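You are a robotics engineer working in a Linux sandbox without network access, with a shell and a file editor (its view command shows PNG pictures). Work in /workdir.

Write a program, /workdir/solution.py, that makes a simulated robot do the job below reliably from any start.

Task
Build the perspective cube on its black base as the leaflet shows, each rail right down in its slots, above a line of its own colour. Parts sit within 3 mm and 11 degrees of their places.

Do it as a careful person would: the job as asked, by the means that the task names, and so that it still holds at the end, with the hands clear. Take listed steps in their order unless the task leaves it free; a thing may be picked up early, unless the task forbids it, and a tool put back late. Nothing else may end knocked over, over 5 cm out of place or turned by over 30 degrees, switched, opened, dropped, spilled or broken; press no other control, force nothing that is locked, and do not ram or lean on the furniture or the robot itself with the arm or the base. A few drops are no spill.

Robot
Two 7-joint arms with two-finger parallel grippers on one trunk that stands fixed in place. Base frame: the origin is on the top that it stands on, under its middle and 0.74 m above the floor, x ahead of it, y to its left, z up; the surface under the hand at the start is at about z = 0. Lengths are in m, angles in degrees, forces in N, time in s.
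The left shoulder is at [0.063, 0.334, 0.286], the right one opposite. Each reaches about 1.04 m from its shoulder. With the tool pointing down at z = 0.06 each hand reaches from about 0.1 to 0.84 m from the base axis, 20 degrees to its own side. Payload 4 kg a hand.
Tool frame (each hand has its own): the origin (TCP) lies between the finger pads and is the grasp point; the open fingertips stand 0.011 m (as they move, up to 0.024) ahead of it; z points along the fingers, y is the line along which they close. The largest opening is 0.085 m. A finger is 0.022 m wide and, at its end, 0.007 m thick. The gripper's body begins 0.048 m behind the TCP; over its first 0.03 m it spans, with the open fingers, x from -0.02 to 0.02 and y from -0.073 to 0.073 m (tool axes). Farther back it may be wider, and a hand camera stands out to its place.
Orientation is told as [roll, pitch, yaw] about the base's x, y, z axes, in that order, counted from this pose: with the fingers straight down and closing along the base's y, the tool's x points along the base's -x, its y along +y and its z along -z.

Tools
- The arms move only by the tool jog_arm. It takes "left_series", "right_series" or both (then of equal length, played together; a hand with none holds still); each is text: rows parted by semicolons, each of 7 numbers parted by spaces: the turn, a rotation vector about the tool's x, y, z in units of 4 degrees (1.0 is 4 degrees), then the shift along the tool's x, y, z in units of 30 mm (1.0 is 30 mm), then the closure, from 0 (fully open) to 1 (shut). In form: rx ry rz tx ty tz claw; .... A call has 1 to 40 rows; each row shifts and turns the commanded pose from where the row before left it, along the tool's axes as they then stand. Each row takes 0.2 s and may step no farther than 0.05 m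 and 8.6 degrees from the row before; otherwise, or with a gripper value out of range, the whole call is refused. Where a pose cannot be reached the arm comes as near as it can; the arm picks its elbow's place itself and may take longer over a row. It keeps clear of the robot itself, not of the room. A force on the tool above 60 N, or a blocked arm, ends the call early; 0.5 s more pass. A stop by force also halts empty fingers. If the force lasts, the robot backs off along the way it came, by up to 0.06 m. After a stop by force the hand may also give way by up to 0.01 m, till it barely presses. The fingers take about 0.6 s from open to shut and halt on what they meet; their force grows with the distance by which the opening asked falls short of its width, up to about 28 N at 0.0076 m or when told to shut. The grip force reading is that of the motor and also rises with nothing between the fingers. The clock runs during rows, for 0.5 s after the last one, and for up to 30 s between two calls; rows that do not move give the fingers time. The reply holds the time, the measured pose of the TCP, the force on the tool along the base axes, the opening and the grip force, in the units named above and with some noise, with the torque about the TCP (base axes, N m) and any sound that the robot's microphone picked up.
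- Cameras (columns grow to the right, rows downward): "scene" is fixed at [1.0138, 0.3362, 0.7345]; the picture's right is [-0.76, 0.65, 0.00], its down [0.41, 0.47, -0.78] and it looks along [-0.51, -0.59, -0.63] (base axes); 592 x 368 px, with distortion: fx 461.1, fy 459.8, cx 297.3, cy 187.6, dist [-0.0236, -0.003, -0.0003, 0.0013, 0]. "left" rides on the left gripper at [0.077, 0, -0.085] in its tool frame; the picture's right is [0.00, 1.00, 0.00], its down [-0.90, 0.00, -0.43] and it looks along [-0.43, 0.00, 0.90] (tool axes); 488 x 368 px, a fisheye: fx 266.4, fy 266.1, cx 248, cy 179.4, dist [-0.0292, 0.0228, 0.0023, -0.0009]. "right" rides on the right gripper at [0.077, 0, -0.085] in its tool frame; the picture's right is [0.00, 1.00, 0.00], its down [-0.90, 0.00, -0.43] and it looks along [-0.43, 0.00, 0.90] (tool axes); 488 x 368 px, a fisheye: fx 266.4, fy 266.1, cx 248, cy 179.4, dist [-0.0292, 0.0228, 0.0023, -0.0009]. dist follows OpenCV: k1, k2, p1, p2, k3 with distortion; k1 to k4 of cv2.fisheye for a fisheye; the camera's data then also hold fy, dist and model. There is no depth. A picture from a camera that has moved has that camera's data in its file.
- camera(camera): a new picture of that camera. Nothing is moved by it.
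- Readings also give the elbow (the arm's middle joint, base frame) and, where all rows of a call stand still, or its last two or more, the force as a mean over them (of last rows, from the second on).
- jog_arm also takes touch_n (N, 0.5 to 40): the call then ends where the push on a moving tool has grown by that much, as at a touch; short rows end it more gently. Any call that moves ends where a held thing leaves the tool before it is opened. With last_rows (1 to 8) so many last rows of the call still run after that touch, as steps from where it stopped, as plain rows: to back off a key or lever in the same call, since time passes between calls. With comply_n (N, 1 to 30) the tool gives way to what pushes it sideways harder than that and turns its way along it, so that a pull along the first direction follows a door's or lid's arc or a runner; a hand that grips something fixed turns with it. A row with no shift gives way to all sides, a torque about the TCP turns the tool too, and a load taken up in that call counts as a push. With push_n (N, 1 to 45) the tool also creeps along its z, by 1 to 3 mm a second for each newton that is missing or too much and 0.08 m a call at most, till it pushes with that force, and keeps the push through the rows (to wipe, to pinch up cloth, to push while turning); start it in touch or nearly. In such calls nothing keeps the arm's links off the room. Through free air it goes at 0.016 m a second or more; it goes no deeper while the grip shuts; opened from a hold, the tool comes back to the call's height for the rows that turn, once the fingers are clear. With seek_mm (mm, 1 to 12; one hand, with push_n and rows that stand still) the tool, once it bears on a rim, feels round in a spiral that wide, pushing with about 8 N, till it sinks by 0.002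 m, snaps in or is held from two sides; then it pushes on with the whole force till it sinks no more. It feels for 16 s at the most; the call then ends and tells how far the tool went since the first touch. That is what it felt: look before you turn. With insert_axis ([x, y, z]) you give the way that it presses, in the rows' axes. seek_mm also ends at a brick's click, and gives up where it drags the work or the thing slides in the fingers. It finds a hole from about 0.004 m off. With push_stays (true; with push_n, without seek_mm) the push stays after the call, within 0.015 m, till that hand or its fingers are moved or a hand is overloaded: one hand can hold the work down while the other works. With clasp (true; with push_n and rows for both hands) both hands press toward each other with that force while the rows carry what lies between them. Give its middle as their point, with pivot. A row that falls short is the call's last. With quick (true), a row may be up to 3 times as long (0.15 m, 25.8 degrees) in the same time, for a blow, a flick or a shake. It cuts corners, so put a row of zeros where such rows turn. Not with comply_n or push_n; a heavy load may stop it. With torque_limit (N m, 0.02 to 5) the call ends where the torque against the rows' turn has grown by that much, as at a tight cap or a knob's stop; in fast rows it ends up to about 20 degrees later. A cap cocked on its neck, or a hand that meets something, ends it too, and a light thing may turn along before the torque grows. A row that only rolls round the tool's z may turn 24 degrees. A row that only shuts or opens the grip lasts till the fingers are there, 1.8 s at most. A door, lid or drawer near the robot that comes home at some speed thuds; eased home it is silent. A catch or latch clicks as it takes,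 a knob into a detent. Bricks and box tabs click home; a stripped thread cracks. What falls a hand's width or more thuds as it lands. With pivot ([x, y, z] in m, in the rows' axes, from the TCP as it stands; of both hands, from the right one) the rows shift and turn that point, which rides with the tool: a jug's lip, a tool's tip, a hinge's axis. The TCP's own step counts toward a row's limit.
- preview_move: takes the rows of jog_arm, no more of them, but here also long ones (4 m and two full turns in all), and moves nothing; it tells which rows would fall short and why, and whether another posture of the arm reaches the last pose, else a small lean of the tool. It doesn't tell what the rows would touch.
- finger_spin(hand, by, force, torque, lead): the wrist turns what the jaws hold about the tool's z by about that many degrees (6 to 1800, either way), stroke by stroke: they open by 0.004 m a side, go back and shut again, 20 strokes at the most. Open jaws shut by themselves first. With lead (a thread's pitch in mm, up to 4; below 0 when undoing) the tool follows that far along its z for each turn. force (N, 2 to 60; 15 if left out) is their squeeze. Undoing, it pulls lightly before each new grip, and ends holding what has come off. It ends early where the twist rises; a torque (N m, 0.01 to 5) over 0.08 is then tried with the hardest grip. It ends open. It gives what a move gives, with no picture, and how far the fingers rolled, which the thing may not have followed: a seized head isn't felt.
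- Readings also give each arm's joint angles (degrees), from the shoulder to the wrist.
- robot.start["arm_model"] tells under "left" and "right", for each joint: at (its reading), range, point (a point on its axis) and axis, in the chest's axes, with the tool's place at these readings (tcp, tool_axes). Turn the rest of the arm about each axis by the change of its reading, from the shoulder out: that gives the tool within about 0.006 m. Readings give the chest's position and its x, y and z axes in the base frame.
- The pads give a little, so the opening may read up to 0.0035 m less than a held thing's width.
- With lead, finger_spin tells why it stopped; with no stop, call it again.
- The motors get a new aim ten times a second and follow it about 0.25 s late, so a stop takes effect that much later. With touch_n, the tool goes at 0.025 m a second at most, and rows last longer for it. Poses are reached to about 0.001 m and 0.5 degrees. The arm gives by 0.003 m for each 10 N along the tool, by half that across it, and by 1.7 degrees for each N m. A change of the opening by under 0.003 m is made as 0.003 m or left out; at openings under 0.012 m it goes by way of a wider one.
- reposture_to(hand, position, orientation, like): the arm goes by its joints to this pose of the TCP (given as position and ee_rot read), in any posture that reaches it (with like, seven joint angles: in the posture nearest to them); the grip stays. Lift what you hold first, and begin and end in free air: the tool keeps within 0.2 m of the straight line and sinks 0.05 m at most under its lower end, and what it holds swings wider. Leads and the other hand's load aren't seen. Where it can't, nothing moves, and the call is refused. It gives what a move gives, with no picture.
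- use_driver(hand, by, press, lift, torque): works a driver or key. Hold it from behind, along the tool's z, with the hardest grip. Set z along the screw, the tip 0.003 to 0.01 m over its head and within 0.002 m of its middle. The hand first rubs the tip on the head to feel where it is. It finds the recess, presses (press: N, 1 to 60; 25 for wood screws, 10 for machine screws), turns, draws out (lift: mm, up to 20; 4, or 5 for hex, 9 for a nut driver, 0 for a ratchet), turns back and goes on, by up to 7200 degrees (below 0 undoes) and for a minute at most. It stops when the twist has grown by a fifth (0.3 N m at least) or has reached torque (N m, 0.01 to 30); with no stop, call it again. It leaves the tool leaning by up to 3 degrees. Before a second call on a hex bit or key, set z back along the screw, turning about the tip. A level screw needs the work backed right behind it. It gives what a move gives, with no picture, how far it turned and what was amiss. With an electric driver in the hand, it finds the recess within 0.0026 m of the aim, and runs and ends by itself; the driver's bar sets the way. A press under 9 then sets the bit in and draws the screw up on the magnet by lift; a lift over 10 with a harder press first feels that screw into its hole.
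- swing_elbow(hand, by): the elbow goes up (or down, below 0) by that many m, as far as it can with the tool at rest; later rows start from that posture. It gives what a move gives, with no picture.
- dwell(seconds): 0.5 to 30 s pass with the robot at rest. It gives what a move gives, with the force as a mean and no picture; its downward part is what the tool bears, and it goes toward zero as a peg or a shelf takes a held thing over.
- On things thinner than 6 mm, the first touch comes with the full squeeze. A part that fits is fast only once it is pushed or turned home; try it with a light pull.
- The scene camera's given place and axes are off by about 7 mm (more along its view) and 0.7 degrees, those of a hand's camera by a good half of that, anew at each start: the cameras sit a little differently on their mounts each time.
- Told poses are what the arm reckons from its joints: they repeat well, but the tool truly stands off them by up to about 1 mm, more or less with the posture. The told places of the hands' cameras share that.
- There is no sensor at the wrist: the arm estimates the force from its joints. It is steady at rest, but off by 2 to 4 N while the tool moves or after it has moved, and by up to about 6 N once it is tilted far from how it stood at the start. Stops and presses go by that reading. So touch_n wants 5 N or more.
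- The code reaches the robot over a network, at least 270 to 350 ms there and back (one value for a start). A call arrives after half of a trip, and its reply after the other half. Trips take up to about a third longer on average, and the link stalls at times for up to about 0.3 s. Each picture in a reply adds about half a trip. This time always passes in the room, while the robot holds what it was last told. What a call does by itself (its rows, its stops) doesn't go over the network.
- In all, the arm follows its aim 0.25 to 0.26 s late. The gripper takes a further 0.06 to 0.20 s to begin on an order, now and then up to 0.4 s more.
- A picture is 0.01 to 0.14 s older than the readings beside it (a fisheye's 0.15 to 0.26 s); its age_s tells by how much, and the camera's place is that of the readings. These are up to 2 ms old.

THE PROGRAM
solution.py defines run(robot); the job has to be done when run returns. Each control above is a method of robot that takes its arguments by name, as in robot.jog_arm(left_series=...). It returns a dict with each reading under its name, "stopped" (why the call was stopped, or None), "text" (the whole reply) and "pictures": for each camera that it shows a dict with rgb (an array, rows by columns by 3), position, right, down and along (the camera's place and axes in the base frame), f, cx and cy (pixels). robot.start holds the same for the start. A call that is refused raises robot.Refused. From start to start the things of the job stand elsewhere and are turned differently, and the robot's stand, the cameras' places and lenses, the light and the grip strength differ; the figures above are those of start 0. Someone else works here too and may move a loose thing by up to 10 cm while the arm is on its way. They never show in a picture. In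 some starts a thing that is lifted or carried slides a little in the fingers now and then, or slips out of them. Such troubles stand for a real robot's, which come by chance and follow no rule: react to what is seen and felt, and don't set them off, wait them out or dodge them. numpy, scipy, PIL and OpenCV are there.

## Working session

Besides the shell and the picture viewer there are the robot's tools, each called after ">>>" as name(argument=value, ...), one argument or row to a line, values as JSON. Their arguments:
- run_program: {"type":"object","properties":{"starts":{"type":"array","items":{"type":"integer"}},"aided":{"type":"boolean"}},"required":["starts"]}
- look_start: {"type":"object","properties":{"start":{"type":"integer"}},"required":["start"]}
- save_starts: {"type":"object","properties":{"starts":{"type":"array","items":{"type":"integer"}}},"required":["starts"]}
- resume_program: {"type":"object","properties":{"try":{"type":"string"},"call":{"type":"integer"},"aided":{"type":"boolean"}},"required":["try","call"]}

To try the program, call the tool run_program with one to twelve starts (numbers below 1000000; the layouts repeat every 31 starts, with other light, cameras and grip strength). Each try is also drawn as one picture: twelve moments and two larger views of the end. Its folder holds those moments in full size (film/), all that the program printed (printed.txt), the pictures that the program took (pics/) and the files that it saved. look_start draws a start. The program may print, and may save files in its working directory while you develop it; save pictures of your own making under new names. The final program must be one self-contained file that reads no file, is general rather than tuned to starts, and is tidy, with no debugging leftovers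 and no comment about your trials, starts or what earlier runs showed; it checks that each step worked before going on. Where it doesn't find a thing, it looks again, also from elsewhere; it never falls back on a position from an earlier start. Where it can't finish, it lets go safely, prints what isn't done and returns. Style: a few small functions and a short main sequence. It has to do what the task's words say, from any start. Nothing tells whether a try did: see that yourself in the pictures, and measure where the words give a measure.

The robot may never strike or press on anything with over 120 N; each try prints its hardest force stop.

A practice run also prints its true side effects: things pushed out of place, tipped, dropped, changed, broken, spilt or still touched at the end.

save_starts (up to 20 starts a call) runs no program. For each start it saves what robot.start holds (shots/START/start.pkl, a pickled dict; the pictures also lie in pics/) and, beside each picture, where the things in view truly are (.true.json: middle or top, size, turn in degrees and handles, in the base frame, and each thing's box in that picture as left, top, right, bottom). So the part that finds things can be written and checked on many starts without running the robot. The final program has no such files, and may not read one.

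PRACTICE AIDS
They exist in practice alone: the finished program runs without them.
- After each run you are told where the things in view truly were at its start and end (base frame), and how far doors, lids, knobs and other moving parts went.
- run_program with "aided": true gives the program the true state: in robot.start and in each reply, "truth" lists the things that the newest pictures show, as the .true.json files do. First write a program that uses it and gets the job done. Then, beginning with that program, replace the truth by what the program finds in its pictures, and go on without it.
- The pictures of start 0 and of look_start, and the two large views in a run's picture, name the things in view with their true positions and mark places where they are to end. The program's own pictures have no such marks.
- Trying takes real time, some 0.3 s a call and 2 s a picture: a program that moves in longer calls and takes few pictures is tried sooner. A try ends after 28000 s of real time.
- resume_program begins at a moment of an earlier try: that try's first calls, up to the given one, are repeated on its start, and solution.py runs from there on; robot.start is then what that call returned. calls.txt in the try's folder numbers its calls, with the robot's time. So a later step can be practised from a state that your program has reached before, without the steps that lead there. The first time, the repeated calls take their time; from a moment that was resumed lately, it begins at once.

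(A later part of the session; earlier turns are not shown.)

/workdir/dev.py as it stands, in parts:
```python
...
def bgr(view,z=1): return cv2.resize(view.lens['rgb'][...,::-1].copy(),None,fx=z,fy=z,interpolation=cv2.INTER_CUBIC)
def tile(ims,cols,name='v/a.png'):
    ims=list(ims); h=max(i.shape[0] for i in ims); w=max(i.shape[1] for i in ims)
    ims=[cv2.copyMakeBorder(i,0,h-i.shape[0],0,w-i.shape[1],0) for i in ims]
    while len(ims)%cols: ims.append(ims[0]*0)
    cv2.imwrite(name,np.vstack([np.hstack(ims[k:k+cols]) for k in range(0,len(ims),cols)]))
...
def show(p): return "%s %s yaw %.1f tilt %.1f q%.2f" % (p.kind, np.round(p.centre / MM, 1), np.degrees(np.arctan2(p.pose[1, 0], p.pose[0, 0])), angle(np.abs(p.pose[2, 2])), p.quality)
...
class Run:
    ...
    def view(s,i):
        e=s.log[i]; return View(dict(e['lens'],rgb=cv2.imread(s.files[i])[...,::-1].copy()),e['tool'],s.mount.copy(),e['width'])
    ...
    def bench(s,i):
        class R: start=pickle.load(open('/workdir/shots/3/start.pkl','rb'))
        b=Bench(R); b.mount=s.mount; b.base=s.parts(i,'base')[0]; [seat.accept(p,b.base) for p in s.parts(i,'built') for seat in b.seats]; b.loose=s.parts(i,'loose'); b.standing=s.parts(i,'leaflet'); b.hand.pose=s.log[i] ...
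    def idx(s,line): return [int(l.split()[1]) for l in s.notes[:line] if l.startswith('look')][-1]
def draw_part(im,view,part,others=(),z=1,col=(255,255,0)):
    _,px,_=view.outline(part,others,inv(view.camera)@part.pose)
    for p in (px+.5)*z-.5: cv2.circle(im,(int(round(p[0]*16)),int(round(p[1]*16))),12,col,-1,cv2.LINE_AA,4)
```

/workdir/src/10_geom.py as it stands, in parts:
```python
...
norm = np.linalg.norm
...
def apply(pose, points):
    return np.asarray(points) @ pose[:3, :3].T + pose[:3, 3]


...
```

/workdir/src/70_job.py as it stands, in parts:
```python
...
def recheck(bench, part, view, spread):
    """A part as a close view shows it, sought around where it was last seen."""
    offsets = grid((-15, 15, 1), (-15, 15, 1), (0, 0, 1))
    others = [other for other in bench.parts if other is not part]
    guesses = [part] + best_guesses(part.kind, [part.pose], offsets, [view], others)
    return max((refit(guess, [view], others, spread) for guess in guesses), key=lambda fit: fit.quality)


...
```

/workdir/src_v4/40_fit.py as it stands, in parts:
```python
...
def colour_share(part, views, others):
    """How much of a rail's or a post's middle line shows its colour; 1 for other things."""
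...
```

>>> run_program(
  starts=[104,105,106,107,108,109,110,111,112,113,114,115],
  aided=true,
)

```text
start 104: the program ran to its end; ended at 1032 s after 420 calls; force stops 0; side effects: none; picture: runs/020_start104/film.png
truly, at the start (base frame, m): corner block middle [0.485, -0.632, 0.029], turned -90.0 degrees; corner block middle [0.405, -0.632, 0.029], turned 5.0 degrees; corner block middle [0.325, -0.632, 0.029], turned 93.0 degrees; corner block middle [0.245, -0.632, 0.029], turned 174.0 degrees; corner block middle [0.503, 0.111, 0.029], turned -53.0 degrees; corner block middle [0.405, 0.098, 0.029], turned -86.0 degrees; corner block middle [0.344, 0.123, 0.029], turned -17.0 degrees; corner block middle [0.224, 0.207, 0.02], turned 99.0 degrees; red rail middle [0.495, -0.502, 0.018], turned -89.0 degrees; red rail middle [0.44, -0.502, 0.018], turned -92.0 degrees; red rail middle [0.385, -0.502, 0.018], turned -88.0 degrees; red rail middle [0.33, -0.502, 0.018], turned -91.0 degrees; green rail middle [0.495, -0.032, 0.018], turned -89.0 degrees; green rail middle [0.44, -0.032, 0.018], turned -92.0 degrees; green rail middle [0.385, -0.032, 0.018], turned -88.0 degrees; green rail middle [0.33, -0.032, 0.018], turned -91.0 degrees
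truly, at the end (base frame, m): corner block middle [0.425, -0.351, 0.047], turned 90.0 degrees; corner block middle [0.255, -0.351, 0.047], turned 0.0 degrees; corner block middle [0.254, -0.351, 0.217], turned 0.0 degrees; corner block middle [0.425, -0.35, 0.217], turned 90.0 degrees; corner block middle [0.426, -0.18, 0.217], turned -180.0 degrees; corner block middle [0.425, -0.181, 0.047], turned -180.0 degrees; corner block middle [0.255, -0.181, 0.047], turned -90.0 degrees; corner block middle [0.255, -0.18, 0.217], turned -90.0 degrees; red rail middle [0.426, -0.264, 0.217], turned -90.0 degrees; red rail middle [0.426, -0.266, 0.047], turned -90.0 degrees; red rail middle [0.254, -0.265, 0.047], turned 90.0 degrees; red rail middle [0.255, -0.264, 0.217], turned 90.0 degrees; green rail middle [0.341, -0.18, 0.217], turned 0.0 degrees; green rail middle [0.34, -0.181, 0.047], turned 180.0 degrees; green rail middle [0.34, -0.351, 0.047], turned -180.0 degrees; green rail middle [0.341, -0.35, 0.217], turned -180.0 degrees
Not done: nothing

start 105: the program ran to its end; ended at 1183 s after 485 calls; force stops 0; side effects: none; picture: runs/020_start105/film.png
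truly, at the start (base frame, m): corner block middle [0.535, -0.682, 0.029], turned -90.0 degrees; corner block middle [0.43, -0.666, 0.029], turned 5.0 degrees; corner block middle [0.375, -0.682, 0.029], turned 93.0 degrees; corner block middle [0.257, -0.688, 0.029], turned 62.0 degrees; corner block middle [0.519, 0.066, 0.029], turned -26.0 degrees; corner block middle [0.317, 0.059, 0.029], turned 82.0 degrees; corner block middle [0.375, 0.048, 0.029], turned -175.0 degrees; corner block middle [0.227, -0.084, 0.026], turned 115.0 degrees; red rail middle [0.545, -0.552, 0.018], turned -89.0 degrees; red rail middle [0.49, -0.552, 0.018], turned -92.0 degrees; red rail middle [0.435, -0.552, 0.018], turned -88.0 degrees; red rail middle [0.38, -0.552, 0.018], turned -91.0 degrees; green rail middle [0.545, -0.082, 0.018], turned -89.0 degrees; green rail middle [0.49, -0.082, 0.018], turned -92.0 degrees; green rail middle [0.435, -0.082, 0.018], turned -88.0 degrees; green rail middle [0.38, -0.082, 0.018], turned -91.0 degrees
truly, at the end (base frame, m): corner block middle [0.476, -0.402, 0.217], turned 90.0 degrees; corner block middle [0.475, -0.402, 0.047], turned 90.0 degrees; corner block middle [0.306, -0.403, 0.047], turned 0.0 degrees; corner block middle [0.307, -0.404, 0.217], turned 0.0 degrees; corner block middle [0.476, -0.231, 0.217], turned -180.0 degrees; corner block middle [0.306, -0.232, 0.047], turned -89.0 degrees; corner block middle [0.475, -0.232, 0.047], turned 180.0 degrees; corner block middle [0.307, -0.231, 0.217], turned -90.0 degrees; red rail middle [0.476, -0.317, 0.217], turned 90.0 degrees; red rail middle [0.476, -0.316, 0.047], turned -90.0 degrees; red rail middle [0.306, -0.318, 0.047], turned 90.0 degrees; red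 rail middle [0.307, -0.317, 0.217], turned -90.0 degrees; green rail middle [0.391, -0.402, 0.047], turned -180.0 degrees; green rail middle [0.391, -0.231, 0.217], turned -180.0 degrees; green rail middle [0.391, -0.403, 0.217], turned 0.0 degrees; green rail middle [0.391, -0.232, 0.047], turned -180.0 degrees
Setback: the fingers did not get hold of the green part
Setback: the fingers did not get hold of the green part
Not done: nothing

start 106: the program ran to its end; ended at 1072 s after 442 calls; force stops 0; side effects: none; picture: runs/020_start106/film.png
truly, at the start (base frame, m): corner block middle [0.3, -0.701, 0.029], turned 102.0 degrees; corner block middle [0.453, -0.71, 0.029], turned 88.0 degrees; corner block middle [0.395, -0.675, 0.029], turned -2.0 degrees; corner block middle [0.209, -0.68, 0.02], turned 72.0 degrees; corner block middle [0.575, 0.054, 0.029], turned -80.0 degrees; corner block middle [0.455, 0.048, 0.029], turned -86.0 degrees; corner block middle [0.332, 0.077, 0.029], turned 103.0 degrees; corner block middle [0.269, 0.013, 0.029], turned 71.0 degrees; red rail middle [0.545, -0.552, 0.018], turned -89.0 degrees; red rail middle [0.49, -0.552, 0.018], turned -92.0 degrees; red rail middle [0.435, -0.552, 0.018], turned -88.0 degrees; red rail middle [0.38, -0.552, 0.018], turned -91.0 degrees; green rail middle [0.545, -0.082, 0.018], turned -89.0 degrees; green rail middle [0.49, -0.082, 0.018], turned -92.0 degrees; green rail middle [0.435, -0.082, 0.018], turned -88.0 degrees; green rail middle [0.38, -0.082, 0.018], turned -91.0 degrees
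truly, at the end (base frame, m): corner block middle [0.306, -0.403, 0.047], turned 0.0 degrees; corner block middle [0.476, -0.403, 0.047], turned 90.0 degrees; corner block middle [0.308, -0.404, 0.217], turned 0.0 degrees; corner block middle [0.477, -0.403, 0.217], turned 90.0 degrees; corner block middle [0.476, -0.232, 0.217], turned -179.0 degrees; corner block middle [0.476, -0.232, 0.047], turned 180.0 degrees; corner block middle [0.306, -0.233, 0.047], turned -90.0 degrees; corner block middle [0.306, -0.233, 0.217], turned -90.0 degrees; red rail middle [0.307, -0.318, 0.047], turned 90.0 degrees; red rail middle [0.476, -0.318, 0.047], turned 90.0 degrees; red rail middle [0.476, -0.317, 0.217], turned 90.0 degrees; red rail middle [0.307, -0.319, 0.217], turned -90.0 degrees; green rail middle [0.391, -0.233, 0.217], turned -179.0 degrees; green rail middle [0.391, -0.233, 0.047], turned -180.0 degrees; green rail middle [0.392, -0.403, 0.047], turned -180.0 degrees; green rail middle [0.392, -0.403, 0.217], turned -180.0 degrees
Setback: the block part has slipped out of the fingers
Setback: the arm did not get there (stopped in row 2 (right hand): the held thing left the tool; the commanded pose is now the measured one)
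Not done: nothing

start 107: the program ran to its end; ended at 1180 s after 487 calls; force stops 0; side effects: none; picture: runs/020_start107/film.png
truly, at the start (base frame, m): corner block middle [0.575, -0.696, 0.029], turned 130.0 degrees; corner block middle [0.511, -0.668, 0.029], turned 176.0 degrees; corner block middle [0.393, -0.681, 0.029], turned -152.0 degrees; corner block middle [0.199, -0.68, 0.02], turned -88.0 degrees; corner block middle [0.548, 0.035, 0.029], turned -2.0 degrees; corner block middle [0.455, 0.048, 0.029], turned -86.0 degrees; corner block middle [0.364, 0.06, 0.029], turned -48.0 degrees; corner block middle [0.25, 0.064, 0.029], turned -87.0 degrees; red rail middle [0.545, -0.552, 0.018], turned -89.0 degrees; red rail middle [0.49, -0.552, 0.018], turned -92.0 degrees; red rail middle [0.435, -0.552, 0.018], turned -88.0 degrees; red rail middle [0.359, -0.552, 0.018], turned -79.0 degrees; green rail middle [0.545, -0.082, 0.018], turned -89.0 degrees; green rail middle [0.49, -0.082, 0.018], turned -92.0 degrees; green rail middle [0.435, -0.082, 0.018], turned -88.0 degrees; green rail middle [0.38, -0.082, 0.018], turned -91.0 degrees
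truly, at the end (base frame, m): corner block middle [0.475, -0.402, 0.047], turned 90.0 degrees; corner block middle [0.475, -0.402, 0.217], turned 89.0 degrees; corner block middle [0.305, -0.403, 0.047], turned 0.0 degrees; corner block middle [0.305, -0.402, 0.217], turned 0.0 degrees; corner block middle [0.476, -0.231, 0.217], turned -180.0 degrees; corner block middle [0.476, -0.232, 0.047], turned 180.0 degrees; corner block middle [0.305, -0.232, 0.047], turned -90.0 degrees; corner block middle [0.305, -0.231, 0.217], turned -90.0 degrees; red rail middle [0.475, -0.317, 0.047], turned -90.0 degrees; red rail middle [0.475, -0.317, 0.217], turned 90.0 degrees; red rail middle [0.305, -0.317, 0.047], turned -90.0 degrees; red rail middle [0.305, -0.317, 0.217], turned -90.0 degrees; green rail middle [0.392, -0.231, 0.217], turned -180.0 degrees; green rail middle [0.391, -0.232, 0.047], turned 180.0 degrees; green rail middle [0.389, -0.402, 0.047], turned -180.0 degrees; green rail middle [0.39, -0.402, 0.217], turned 0.0 degrees
Setback: the block part is no longer there
Setback: the arm did not get there (stopped in row 4 (right hand): the held thing left the tool; the commanded pose is now the measured one)
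Not done: nothing

start 108: the program ran to its end; ended at 1040 s after 414 calls; force stops 0; side effects: none; picture: runs/020_start108/film.png
truly, at the start (base frame, m): corner block middle [0.421, -0.66, 0.029], turned 96.0 degrees; corner block middle [0.355, -0.682, 0.029], turned 5.0 degrees; corner block middle [0.291, -0.699, 0.029], turned -92.0 degrees; corner block middle [0.215, -0.694, 0.029], turned 16.0 degrees; corner block middle [0.435, 0.048, 0.029], turned -2.0 degrees; corner block middle [0.354, 0.067, 0.029], turned -66.0 degrees; corner block middle [0.275, 0.048, 0.029], turned -175.0 degrees; corner block middle [0.277, 0.189, 0.02], turned -155.0 degrees; red rail middle [0.445, -0.552, 0.018], turned -89.0 degrees; red rail middle [0.39, -0.552, 0.018], turned -92.0 degrees; red rail middle [0.335, -0.552, 0.018], turned -88.0 degrees; red rail middle [0.28, -0.552, 0.018], turned -91.0 degrees; green rail middle [0.445, -0.082, 0.018], turned -89.0 degrees; green rail middle [0.39, -0.082, 0.018], turned -92.0 degrees; green rail middle [0.335, -0.082, 0.018], turned -88.0 degrees; green rail middle [0.28, -0.082, 0.018], turned -91.0 degrees
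truly, at the end (base frame, m): corner block middle [0.376, -0.402, 0.217], turned 90.0 degrees; corner block middle [0.375, -0.402, 0.047], turned 90.0 degrees; corner block middle [0.205, -0.402, 0.217], turned 0.0 degrees; corner block middle [0.205, -0.402, 0.047], turned 0.0 degrees; corner block middle [0.375, -0.232, 0.047], turned -180.0 degrees; corner block middle [0.205, -0.232, 0.047], turned -90.0 degrees; corner block middle [0.375, -0.232, 0.217], turned -180.0 degrees; corner block middle [0.206, -0.232, 0.217], turned -90.0 degrees; red rail middle [0.375, -0.316, 0.047], turned -90.0 degrees; red rail middle [0.376, -0.317, 0.217], turned -90.0 degrees; red rail middle [0.205, -0.317, 0.047], turned 90.0 degrees; red rail middle [0.205, -0.316, 0.217], turned 90.0 degrees; green rail middle [0.291, -0.402, 0.047], turned 0.0 degrees; green rail middle [0.29, -0.232, 0.047], turned 0.0 degrees; green rail middle [0.291, -0.402, 0.217], turned 0.0 degrees; green rail middle [0.291, -0.232, 0.217], turned 0.0 degrees
Not done: nothing

start 109: the program ran to its end; ended at 1230 s after 514 calls; force stops 0; side effects: none; picture: runs/020_start109/film.png
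truly, at the start (base frame, m): corner block middle [0.471, -0.697, 0.029], turned 22.0 degrees; corner block middle [0.355, -0.682, 0.029], turned 5.0 degrees; corner block middle [0.267, -0.702, 0.029], turned -120.0 degrees; corner block middle [0.195, -0.682, 0.029], turned 174.0 degrees; corner block middle [0.472, 0.066, 0.029], turned -44.0 degrees; corner block middle [0.385, 0.069, 0.029], turned -26.0 degrees; corner block middle [0.275, 0.025, 0.029], turned 176.0 degrees; corner block middle [0.309, 0.19, 0.02], turned -160.0 degrees; red rail middle [0.445, -0.552, 0.018], turned -89.0 degrees; red rail middle [0.39, -0.552, 0.018], turned -92.0 degrees; red rail middle [0.335, -0.552, 0.018], turned -88.0 degrees; red rail middle [0.28, -0.552, 0.018], turned -91.0 degrees; green rail middle [0.445, -0.082, 0.018], turned -89.0 degrees; green rail middle [0.39, -0.082, 0.018], turned -92.0 degrees; green rail middle [0.335, -0.082, 0.018], turned -88.0 degrees; green rail middle [0.28, -0.082, 0.018], turned -91.0 degrees
truly, at the end (base frame, m): corner block middle [0.375, -0.402, 0.047], turned 90.0 degrees; corner block middle [0.205, -0.402, 0.047], turned 1.0 degrees; corner block middle [0.375, -0.402, 0.217], turned 90.0 degrees; corner block middle [0.205, -0.402, 0.217], turned 0.0 degrees; corner block middle [0.206, -0.231, 0.217], turned -90.0 degrees; corner block middle [0.375, -0.231, 0.217], turned -180.0 degrees; corner block middle [0.375, -0.231, 0.047], turned -180.0 degrees; corner block middle [0.205, -0.232, 0.047], turned -90.0 degrees; red rail middle [0.376, -0.317, 0.047], turned 90.0 degrees; red rail middle [0.375, -0.316, 0.217], turned 90.0 degrees; red rail middle [0.205, -0.316, 0.047], turned 90.0 degrees; red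 rail middle [0.205, -0.316, 0.217], turned -90.0 degrees; green rail middle [0.29, -0.402, 0.047], turned 0.0 degrees; green rail middle [0.29, -0.231, 0.047], turned 0.0 degrees; green rail middle [0.291, -0.402, 0.217], turned 0.0 degrees; green rail middle [0.291, -0.231, 0.217], turned 0.0 degrees
Setback: the arm did not get there (stopped in row 13 (right hand): the held thing left the tool; the commanded pose is now the measured one)
Setback: the arm did not get there (stopped in row 5 (right hand): the held thing left the tool; the commanded pose is now the measured one)
Setback: the arm did not get there (stopped in row 10 (right hand): the held thing left the tool; the commanded pose is now the measured one)
Not done: nothing

start 110: the program ran to its end; ended at 1058 s after 415 calls; force stops 0; side effects: none; picture: runs/020_start110/film.png
truly, at the start (base frame, m): corner block middle [0.451, -0.681, 0.029], turned 24.0 degrees; corner block middle [0.355, -0.682, 0.029], turned 5.0 degrees; corner block middle [0.289, -0.701, 0.029], turned -84.0 degrees; corner block middle [0.218, -0.69, 0.029], turned -109.0 degrees; corner block middle [0.478, 0.051, 0.029], turned 7.0 degrees; corner block middle [0.334, 0.075, 0.029], turned 72.0 degrees; corner block middle [0.267, 0.055, 0.029], turned -177.0 degrees; corner block middle [0.15, -0.085, 0.029], turned -97.0 degrees; red rail middle [0.445, -0.552, 0.018], turned -89.0 degrees; red rail middle [0.39, -0.552, 0.018], turned -92.0 degrees; red rail middle [0.335, -0.552, 0.018], turned -88.0 degrees; red rail middle [0.28, -0.552, 0.018], turned -91.0 degrees; green rail middle [0.445, -0.082, 0.018], turned -89.0 degrees; green rail middle [0.39, -0.082, 0.018], turned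 -92.0 degrees; green rail middle [0.335, -0.082, 0.018], turned -88.0 degrees; green rail middle [0.28, -0.082, 0.018], turned -91.0 degrees
truly, at the end (base frame, m): corner block middle [0.375, -0.403, 0.047], turned 90.0 degrees; corner block middle [0.206, -0.402, 0.047], turned 0.0 degrees; corner block middle [0.206, -0.232, 0.047], turned -89.0 degrees; corner block middle [0.206, -0.403, 0.217], turned 0.0 degrees; corner block middle [0.376, -0.232, 0.047], turned 179.0 degrees; corner block middle [0.376, -0.232, 0.217], turned 180.0 degrees; corner block middle [0.375, -0.403, 0.217], turned 90.0 degrees; corner block middle [0.206, -0.232, 0.217], turned -90.0 degrees; red rail middle [0.375, -0.317, 0.047], turned 90.0 degrees; red rail middle [0.376, -0.318, 0.217], turned -90.0 degrees; red rail middle [0.206, -0.317, 0.047], turned 90.0 degrees; red rail middle [0.206, -0.317, 0.217], turned -90.0 degrees; green rail middle [0.29, -0.232, 0.047], turned 0.0 degrees; green rail middle [0.29, -0.402, 0.047], turned 0.0 degrees; green rail middle [0.291, -0.403, 0.217], turned 0.0 degrees; green rail middle [0.291, -0.232, 0.217], turned 0.0 degrees
Not done: nothing

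start 111: the program ran to its end; ended at 1046 s after 415 calls; force stops 0; side effects: none; picture: runs/020_start111/film.png
truly, at the start (base frame, m): corner block middle [0.49, -0.64, 0.029], turned -51.0 degrees; corner block middle [0.386, -0.617, 0.029], turned -32.0 degrees; corner block middle [0.325, -0.632, 0.029], turned 93.0 degrees; corner block middle [0.245, -0.632, 0.029], turned 174.0 degrees; corner block middle [0.497, 0.089, 0.029], turned -83.0 degrees; corner block middle [0.388, 0.096, 0.029], turned -8.0 degrees; corner block middle [0.325, 0.098, 0.029], turned -175.0 degrees; corner block middle [0.179, 0.127, 0.026], turned -82.0 degrees; red rail middle [0.495, -0.502, 0.018], turned -89.0 degrees; red rail middle [0.44, -0.502, 0.018], turned -92.0 degrees; red rail middle [0.385, -0.502, 0.018], turned -88.0 degrees; red rail middle [0.33, -0.502, 0.018], turned -91.0 degrees; green rail middle [0.495, -0.032, 0.018], turned -89.0 degrees; green rail middle [0.44, -0.032, 0.018], turned -92.0 degrees; green rail middle [0.385, -0.032, 0.018], turned -88.0 degrees; green rail middle [0.33, -0.032, 0.018], turned -91.0 degrees
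truly, at the end (base frame, m): corner block middle [0.255, -0.352, 0.047], turned 0.0 degrees; corner block middle [0.255, -0.351, 0.217], turned 0.0 degrees; corner block middle [0.425, -0.352, 0.047], turned 90.0 degrees; corner block middle [0.425, -0.352, 0.217], turned 90.0 degrees; corner block middle [0.425, -0.182, 0.047], turned -180.0 degrees; corner block middle [0.426, -0.181, 0.217], turned 180.0 degrees; corner block middle [0.255, -0.182, 0.047], turned -90.0 degrees; corner block middle [0.255, -0.181, 0.217], turned -90.0 degrees; red rail middle [0.425, -0.267, 0.217], turned -91.0 degrees; red rail middle [0.425, -0.267, 0.047], turned 90.0 degrees; red rail middle [0.255, -0.267, 0.047], turned 90.0 degrees; red rail middle [0.255, -0.266, 0.217], turned 90.0 degrees; green rail middle [0.341, -0.181, 0.217], turned 0.0 degrees; green rail middle [0.341, -0.181, 0.047], turned 0.0 degrees; green rail middle [0.341, -0.352, 0.047], turned 180.0 degrees; green rail middle [0.34, -0.351, 0.217], turned 180.0 degrees
Not done: nothing

start 112: the program ran to its end; ended at 1143 s after 474 calls; force stops 0; side effects: none; picture: runs/020_start112/film.png
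truly, at the start (base frame, m): corner block middle [0.596, -0.672, 0.026], turned -21.0 degrees; corner block middle [0.512, -0.666, 0.029], turned -119.0 degrees; corner block middle [0.229, -0.708, 0.026], turned -86.0 degrees; corner block middle [0.295, -0.682, 0.029], turned 174.0 degrees; corner block middle [0.479, 0.067, 0.029], turned 98.0 degrees; corner block middle [0.408, 0.049, 0.029], turned 110.0 degrees; corner block middle [0.342, 0.048, 0.029], turned -20.0 degrees; corner block middle [0.264, 0.079, 0.029], turned 92.0 degrees; red rail middle [0.545, -0.552, 0.018], turned -89.0 degrees; red rail middle [0.49, -0.552, 0.018], turned -92.0 degrees; red rail middle [0.435, -0.552, 0.018], turned -88.0 degrees; red rail middle [0.38, -0.552, 0.018], turned -91.0 degrees; green rail middle [0.545, -0.082, 0.018], turned -89.0 degrees; green rail middle [0.49, -0.082, 0.018], turned -92.0 degrees; green rail middle [0.435, -0.082, 0.018], turned -88.0 degrees; green rail middle [0.38, -0.082, 0.018], turned -91.0 degrees
truly, at the end (base frame, m): corner block middle [0.305, -0.233, 0.217], turned -90.0 degrees; corner block middle [0.475, -0.403, 0.217], turned 90.0 degrees; corner block middle [0.476, -0.233, 0.217], turned 180.0 degrees; corner block middle [0.305, -0.403, 0.217], turned 0.0 degrees; corner block middle [0.475, -0.232, 0.047], turned -180.0 degrees; corner block middle [0.475, -0.403, 0.047], turned 90.0 degrees; corner block middle [0.305, -0.403, 0.047], turned 0.0 degrees; corner block middle [0.305, -0.233, 0.047], turned -90.0 degrees; red rail middle [0.476, -0.318, 0.217], turned 90.0 degrees; red rail middle [0.475, -0.318, 0.047], turned -90.0 degrees; red rail middle [0.305, -0.317, 0.047], turned 90.0 degrees;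 red rail middle [0.305, -0.318, 0.217], turned 90.0 degrees; green rail middle [0.391, -0.233, 0.217], turned -180.0 degrees; green rail middle [0.39, -0.233, 0.047], turned -180.0 degrees; green rail middle [0.39, -0.403, 0.047], turned 0.0 degrees; green rail middle [0.391, -0.403, 0.217], turned 0.0 degrees
Setback: the blue part is no longer there
Setback: the blue part is no longer there
Not done: nothing

start 113: the program ran to its end; ended at 1092 s after 451 calls; force stops 0; side effects: none; picture: runs/020_start113/film.png
truly, at the start (base frame, m): corner block middle [0.574, -0.702, 0.029], turned 80.0 degrees; corner block middle [0.455, -0.682, 0.029], turned 5.0 degrees; corner block middle [0.375, -0.682, 0.029], turned 93.0 degrees; corner block middle [0.227, -0.691, 0.026], turned 142.0 degrees; corner block middle [0.535, 0.048, 0.029], turned -2.0 degrees; corner block middle [0.43, 0.033, 0.029], turned -3.0 degrees; corner block middle [0.326, 0.013, 0.029], turned -91.0 degrees; corner block middle [0.243, -0.002, 0.029], turned -57.0 degrees; red rail middle [0.545, -0.552, 0.018], turned -89.0 degrees; red rail middle [0.49, -0.552, 0.018], turned -92.0 degrees; red rail middle [0.435, -0.552, 0.018], turned -88.0 degrees; red rail middle [0.38, -0.552, 0.018], turned -91.0 degrees; green rail middle [0.545, -0.082, 0.018], turned -89.0 degrees; green rail middle [0.49, -0.082, 0.018], turned -92.0 degrees; green rail middle [0.435, -0.082, 0.018], turned -88.0 degrees; green rail middle [0.38, -0.082, 0.018], turned -91.0 degrees
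truly, at the end (base frame, m): corner block middle [0.305, -0.402, 0.217], turned 0.0 degrees; corner block middle [0.475, -0.402, 0.047], turned 90.0 degrees; corner block middle [0.305, -0.402, 0.047], turned 0.0 degrees; corner block middle [0.305, -0.231, 0.217], turned -90.0 degrees; corner block middle [0.305, -0.231, 0.047], turned -90.0 degrees; corner block middle [0.475, -0.231, 0.047], turned 180.0 degrees; corner block middle [0.475, -0.402, 0.217], turned 90.0 degrees; corner block middle [0.475, -0.231, 0.217], turned 180.0 degrees; red rail middle [0.305, -0.318, 0.047], turned -90.0 degrees; red rail middle [0.475, -0.317, 0.047], turned 90.0 degrees; red rail middle [0.475, -0.316, 0.217], turned -90.0 degrees; red rail middle [0.306, -0.317, 0.217], turned 90.0 degrees; green rail middle [0.391, -0.231, 0.217], turned -180.0 degrees; green rail middle [0.39, -0.231, 0.047], turned -180.0 degrees; green rail middle [0.39, -0.402, 0.047], turned -180.0 degrees; green rail middle [0.39, -0.402, 0.217], turned 0.0 degrees
Setback: the arm did not get there (stopped in row 10 (right hand): the held thing left the tool; the commanded pose is now the measured one)
Not done: nothing

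start 114: the program ran to its end; ended at 1044 s after 419 calls; force stops 0; side effects: none; picture: runs/020_start114/film.png
truly, at the start (base frame, m): corner block middle [0.414, -0.669, 0.029], turned -72.0 degrees; corner block middle [0.34, -0.705, 0.029], turned -65.0 degrees; corner block middle [0.273, -0.703, 0.029], turned 45.0 degrees; corner block middle [0.195, -0.682, 0.029], turned 174.0 degrees; corner block middle [0.472, 0.042, 0.029], turned 102.0 degrees; corner block middle [0.355, 0.048, 0.029], turned -86.0 degrees; corner block middle [0.257, 0.055, 0.029], turned -168.0 degrees; corner block middle [0.324, 0.163, 0.02], turned 96.0 degrees; red rail middle [0.445, -0.552, 0.018], turned -89.0 degrees; red rail middle [0.39, -0.552, 0.018], turned -92.0 degrees; red rail middle [0.335, -0.552, 0.018], turned -88.0 degrees; red rail middle [0.28, -0.552, 0.018], turned -91.0 degrees; green rail middle [0.445, -0.082, 0.018], turned -89.0 degrees; green rail middle [0.39, -0.082, 0.018], turned -92.0 degrees; green rail middle [0.335, -0.082, 0.018], turned -88.0 degrees; green rail middle [0.28, -0.082, 0.018], turned -91.0 degrees
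truly, at the end (base frame, m): corner block middle [0.375, -0.403, 0.047], turned 90.0 degrees; corner block middle [0.376, -0.403, 0.217], turned 90.0 degrees; corner block middle [0.206, -0.232, 0.217], turned -90.0 degrees; corner block middle [0.205, -0.402, 0.217], turned 0.0 degrees; corner block middle [0.205, -0.402, 0.047], turned 0.0 degrees; corner block middle [0.375, -0.232, 0.047], turned 179.0 degrees; corner block middle [0.375, -0.232, 0.217], turned -180.0 degrees; corner block middle [0.206, -0.232, 0.047], turned -90.0 degrees; red rail middle [0.375, -0.317, 0.047], turned 90.0 degrees; red rail middle [0.205, -0.316, 0.047], turned 90.0 degrees; red rail middle [0.376, -0.317, 0.217], turned 90.0 degrees; red rail middle [0.206, -0.316, 0.217], turned -90.0 degrees; green rail middle [0.291, -0.232, 0.047], turned 0.0 degrees; green rail middle [0.291, -0.402, 0.047], turned 0.0 degrees; green rail middle [0.291, -0.403, 0.217], turned 0.0 degrees; green rail middle [0.291, -0.232, 0.217], turned 0.0 degrees
Not done: nothing

start 115: the program ran to its end; ended at 1241 s after 522 calls; force stops 0; side effects: none; picture: runs/020_start115/film.png
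truly, at the start (base frame, m): corner block middle [0.485, -0.632, 0.029], turned -90.0 degrees; corner block middle [0.425, -0.654, 0.029], turned 157.0 degrees; corner block middle [0.356, -0.623, 0.029], turned -10.0 degrees; corner block middle [0.245, -0.632, 0.029], turned 174.0 degrees; corner block middle [0.463, 0.101, 0.029], turned 101.0 degrees; corner block middle [0.392, 0.097, 0.029], turned 61.0 degrees; corner block middle [0.325, 0.098, 0.029], turned -175.0 degrees; corner block middle [0.204, 0.216, 0.02], turned -119.0 degrees; red rail middle [0.495, -0.502, 0.018], turned -89.0 degrees; red rail middle [0.44, -0.502, 0.018], turned -92.0 degrees; red rail middle [0.385, -0.502, 0.018], turned -88.0 degrees; red rail middle [0.33, -0.502, 0.018], turned -91.0 degrees; green rail middle [0.495, -0.032, 0.018], turned -89.0 degrees; green rail middle [0.44, -0.032, 0.018], turned -92.0 degrees; green rail middle [0.385, -0.032, 0.018], turned -88.0 degrees; green rail middle [0.33, -0.032, 0.018], turned -91.0 degrees
truly, at the end (base frame, m): corner block middle [0.426, -0.352, 0.217], turned 90.0 degrees; corner block middle [0.256, -0.18, 0.217], turned -90.0 degrees; corner block middle [0.255, -0.351, 0.047], turned 2.0 degrees; corner block middle [0.255, -0.352, 0.217], turned 0.0 degrees; corner block middle [0.426, -0.182, 0.047], turned 180.0 degrees; corner block middle [0.426, -0.352, 0.047], turned 91.0 degrees; corner block middle [0.256, -0.181, 0.047], turned -91.0 degrees; corner block middle [0.427, -0.181, 0.217], turned 180.0 degrees; red rail middle [0.255, -0.266, 0.047], turned 90.0 degrees; red rail middle [0.426, -0.267, 0.047], turned 89.0 degrees; red rail middle [0.256, -0.267, 0.217], turned 90.0 degrees; red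 rail middle [0.427, -0.266, 0.217], turned -90.0 degrees; green rail middle [0.342, -0.181, 0.047], turned 0.0 degrees; green rail middle [0.342, -0.18, 0.217], turned 180.0 degrees; green rail middle [0.341, -0.352, 0.047], turned -1.0 degrees; green rail middle [0.341, -0.352, 0.217], turned 180.0 degrees
Setback: the fingers did not get hold of the green part
Setback: the hand has no room as it holds the red part
Not done: nothing
```

```bash
cd /workdir; ctx(){ f=runs/020_start$1/notes.txt; for n in $(grep -n SETBACK $f | cut -d: -f1); do echo "--- $1 line $n"; sed -n "$((n-$2)),${n}p" $f | grep -v '^look\|^again' | cut -c1-190; done; }; ctx 105 10; ctx 112 7; ctx 115 12
```

```text
--- 105 line 160
chose green [434.9 -82.3  17.7] yaw 92.0 tilt 0.0 q0.77 cost 2.0 pitch -0 yaw -180 tips [-0.  0. -6.]
jog 13 {} off [-0.1  -0.06  0.1 ] [-0.3  -0.2   0.05] w 28.1 F [-1.4, -1.8, 2.7] J [ 30   2   9  95   0  84 -22] None
jog swing J [  37    2    4   95    0   84 -121] off 0.5 None
jog 16 {} off [ 0.09 -1.38 -0.04] [ 0.4  -0.1  -0.07] w 28.1 F [-0.5, -0.7, 3.1] J [  36   33    4  103   -3   43 -118] None
pick green [434.7 -81.8  16.7] yaw 91.9 tilt 0.1 q0.67 was green [434.9 -82.3  17.7] yaw 92.0 tilt 0.0 q0.77 TRUTH err [-0.3  0.2 -1.3] yaw -0.1 tilt 0
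jog 4 {} off [ 0.3  -0.2   0.21] [0.09 0.37 0.31] w 28.1 F [0.7, -1.4, 3.3] J [  37   34    5  103   -4   43 -119] None
jog 18 {'touch_n': 8} off [ -0.25  -0.21 -15.39] [ 0.19 -0.13 -0.19] w 28.1 F [1.1, 0.1, 2.8] J [  36   39    4  105   -5   36 -117] stopped in row 15 (right hand): the force on the tool cha
jog 3 {} off [0. 0. 0.] [ 0. -0.  0.] w 38.0 F [0.9, -0.1, 2.2] J [  36   39    4  105   -5   36 -117] None
jog 5 {} off [0.19 0.1  0.21] [-0.51 -0.13 -0.19] w 38.0 F [-1.0, -0.6, -0.6] J [  36   34    5  103   -4   43 -117] None
SETBACK the fingers did not get hold of the green part
--- 105 line 535
chose green [456.6 -21.7  17.2] yaw 92.3 tilt 0.0 q0.75 cost 8.2 pitch -0 yaw -179 tips [-0.  0. -1.]
jog 9 {} off [0.29 0.28 0.  ] [ 0.    0.2  -0.06] w 28.1 F [1.6, 0.3, 1.9] J [ 22   2   0  95   0  83 -22] None
jog swing J [ 28   2 -10  95   0  83  54] off 0.7 None
jog 17 {} off [ 0.29 -0.64  0.41] [-0.   -0.1  -0.28] w 28.1 F [0.0, -0.4, 3.3] J [33 39 -8 91  7 50 49] None
pick green [457.5 -22.5  16.2] yaw 91.9 tilt 0.1 q0.65 was green [456.6 -21.7  17.2] yaw 92.3 tilt 0.0 q0.75 TRUTH err [ 0.5 -1.5 -1.8] yaw -0.1 tilt 0
jog 4 {} off [ 0.12 -0.25  0.24] [0.14 0.01 0.28] w 28.1 F [-1.2, 1.7, 4.2] J [33 40 -8 92  7 49 48] None
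jog 18 {'touch_n': 8} off [ 0.22 -0.28 -5.16] [ 0.04  0.01 -0.22] w 28.1 F [-0.3, 0.0, 3.1] J [34 44 -6 94  7 42 49] stopped in row 18 (right hand): the force on the tool changed by as much 
jog 3 {} off [-0.   0.1  0.1] [-0.  0.  0.] w 38.0 F [-0.2, 0.0, 2.9] J [34 44 -6 94  7 42 49] None
jog 5 {} off [-0.41  0.54  0.54] [ 0.04  0.01 -0.22] w 38.0 F [-0.5, -0.1, 0.4] J [33 40 -8 92  6 49 49] None
SETBACK the fingers did not get hold of the green part
--- 112 line 288
===== post 2
chose blue [ 295.  -587.3   92.4] yaw -0.1 tilt 0.0 q0.73 cost 0.8 pitch -0 yaw -180 tips [ 0.  0. 29.]
jog 11 {} off [ 0.29 -0.34  0.1 ] [-0.1   0.1   0.13] w 27.6 F [-1.0, 0.7, 0.5] J [-30   3 -15  94   1  83  16] None
jog swing J [-44   3   4  94   0  83 -42] off 0.4 None
jog 10 {} off [ 0.47 -0.24 -0.21] [-0.1   0.3  -0.07] w 27.6 F [1.2, 0.1, 1.1] J [-43  12   5 112  -1  56 -41] None
pick blue [ 295.1 -587.4   91.8] yaw -0.3 tilt 0.1 q0.31 was blue [ 295.  -587.3   92.4] yaw -0.1 tilt 0.0 q0.73 
SETBACK the blue part is no longer there
--- 112 line 400
===== post 4
chose blue [ 295.1 -587.2   92.3] yaw -0.2 tilt 0.0 q0.82 cost 3.1 pitch -0 yaw 180 tips [-0. -0. 29.]
jog 11 {} off [0.81 0.17 0.9 ] [ 0.4   0.1  -0.04] w 27.6 F [0.1, 1.1, 0.1] J [ 12   2  -1  95   0  83 -12] None
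jog swing J [ -43    3    5   94    0   83 -132] off 0.4 None
jog 10 {} off [-0.26 -0.39 -0.51] [-0.1  -0.1   0.04] w 27.6 F [1.4, 1.1, 1.5] J [ -46   12    2  112   -1   56 -132] None
pick blue [ 295.3 -587.4   91.7] yaw 0.1 tilt 0.1 q0.42 was blue [ 295.1 -587.2   92.3] yaw -0.2 tilt 0.0 q0.82 
SETBACK the blue part is no longer there
--- 115 line 190
chose green [440.7 -32.2  18.3] yaw 87.9 tilt 0.0 q0.74 cost 1.5 pitch -0 yaw -180 tips [ 0. -0. -6.]
jog 13 {} off [ 0.14  0.05 -0.4 ] [-0.1   0.1  -0.11] w 28.1 F [1.1, 1.5, 1.8] J [-22   3 -18  94   1  83   4] None
jog swing J [ 28   2 -10  94   0  83  50] off 0.7 None
jog 16 {} off [-0.64  1.76 -0.75] [-0.    0.2   0.26] w 28.1 F [0.5, 1.5, 2.4] J [ 31  37 -10  96   8  48  43] None
jog 3 {} off [-0.19  0.24  0.15] [-0.2   0.   -0.04] w 28.1 F [0.9, 0.1, 1.2] J [ 32  37 -10  96   8  48  43] None
pick green [440.1 -32.6  16.3] yaw 88.0 tilt 0.0 q0.70 was green [440.7 -32.2  18.3] yaw 87.9 tilt 0.0 q0.74 TRUTH err [ 0.1 -0.6 -1.7] yaw -0.0 tilt 0
jog 4 {} off [-0.33 -0.2  -0.55] [ 0.19 -0.27  0.06] w 28.1 F [1.2, 1.3, 1.6] J [ 32  38 -10  96   8  47  43] None
jog 18 {'touch_n': 8} off [ 0.11 -0.1   0.25] [-0.21  0.03  0.05] w 28.1 F [1.9, -0.7, -0.4] J [33 44 -8 99  9 38 42] None
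jog 3 {} off [-0.1 -0.1  0.1] [-0.  0. -0.] w 0.0 F [1.9, -0.4, -0.4] J [33 44 -8 99  9 38 42] None
jog 3 {} off [ 0.  0. -0.] [-0.  0. -0.] w 28.1 F [2.0, -0.6, -0.4] J [33 44 -8 99  9 38 42] None
jog 5 {} off [-0.01  0.19 -0.05] [-0.21  0.03  0.05] w 28.1 F [0.0, -0.1, 2.6] J [32 38 -9 96  8 46 43] None
SETBACK the fingers did not get hold of the green part
--- 115 line 337
jog 5 {'touch_n': 12} off [ 0.49 -0.02 -0.15] [-0.19 -0.11 -0.06] w 17.9 F [1.7, 1.3, 0.5] J [ 12  23 -34 138  37  40  12] None
jog 3 {'touch_n': 12} off [-0.79  0.42  0.09] [ 0.09  0.29 -0.16] w 17.9 F [1.6, -0.5, 1.5] J [ 12  23 -34 138  37  40  12] None
jog 9 {'touch_n': 12} off [-0.1  -0.04 -1.08] [-0.06 -0.71 -0.07] w 17.9 F [2.7, 1.4, 3.7] J [  8  22 -35 140  37  35  16] None
jog 3 {'touch_n': 12} off [ 0.65 -0.43 -0.3 ] [ 0.33  0.29 -0.16] w 17.9 F [1.0, 2.5, 4.9] J [  6  22 -34 141  37  33  16] None
jog 9 {'touch_n': 12} off [ -2.76  -0.71 -15.13] [-0.04  0.39  0.03] w 17.9 F [1.1, -0.6, 0.6] J [  9  24 -31 142  41  30  12] stopped in row 5 (right hand): the force on the tool changed by
short 9.4
jog 6 {} off [-0.16  0.4  -0.36] [ 0.  -0.1 -0. ] w 17.9 F [1.6, 0.5, -0.3] J [  3  18 -38 140  32  37  22] None
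jog 7 {} off [-0.04 -0.21 -0.18] [-0.14  0.29  0.03] w 17.9 F [1.2, 0.5, -0.2] J [ -2  15 -40 139  28  39  28] None
hold q0.72 (0.34) slid [-0.2   0.06 -5.32] [  0.01 -11.9    0.02] TRUTH err [ 0.7 -0.3 -1.8] yaw -0.0 tilt 12
bearer block [ 256.8 -181.4   47.1] yaw -90.9 tilt 0.0 q0.76 moved [-0.39  0.23 -0.05] TRUTH err [ 0.8 -0.4  0.1] yaw 0.1 tilt 0
bearer block [ 254.2 -353.    47.2] yaw 0.0 tilt 0.0 q0.45 moved [-0.53 -0.08  0.01] TRUTH err [-1.8 -1.   0.2] yaw 0.0 tilt 0
SETBACK the hand has no room as it holds the red part
```

```bash
cd /workdir && cat > t43.py <<'E'
from dev import *
ims=[]
for name,line in (('020_start112',288),('020_start112',400),('020_start105',535)):
    r=Run(name); i=r.idx(line); b=r.bench(i); v=r.view(i)
    part=min(b.loose,key=lambda p:norm(p.centre-apply(v.tool,(0,0,.08))))
    others=[o for o in b.parts if o is not part]
    seen=recheck(b,part,v,(4,4,1,.3,.3,4))
    print(show(seen),'share',colour_share(seen,[v],others))
    ims.append(bgr(v,2)[50:650,200:800].copy())
    im=bgr(v,2); draw_part(im,v,seen,others,z=2); ims.append(im[50:650,200:800])
tile(ims[0::2]+ims[1::2],3)
E
OMP_NUM_THREADS=1 python3 t43.py
```

```text
blue [ 295.1 -587.4   91.8] yaw -0.3 tilt 0.1 q0.31 share 0.17544185198270357
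blue [ 295.3 -587.4   91.7] yaw 0.1 tilt 0.1 q0.42 share 0.23300490012535682
green [457.5 -22.5  16.2] yaw 91.9 tilt 0.1 q0.65 share 1.0
```

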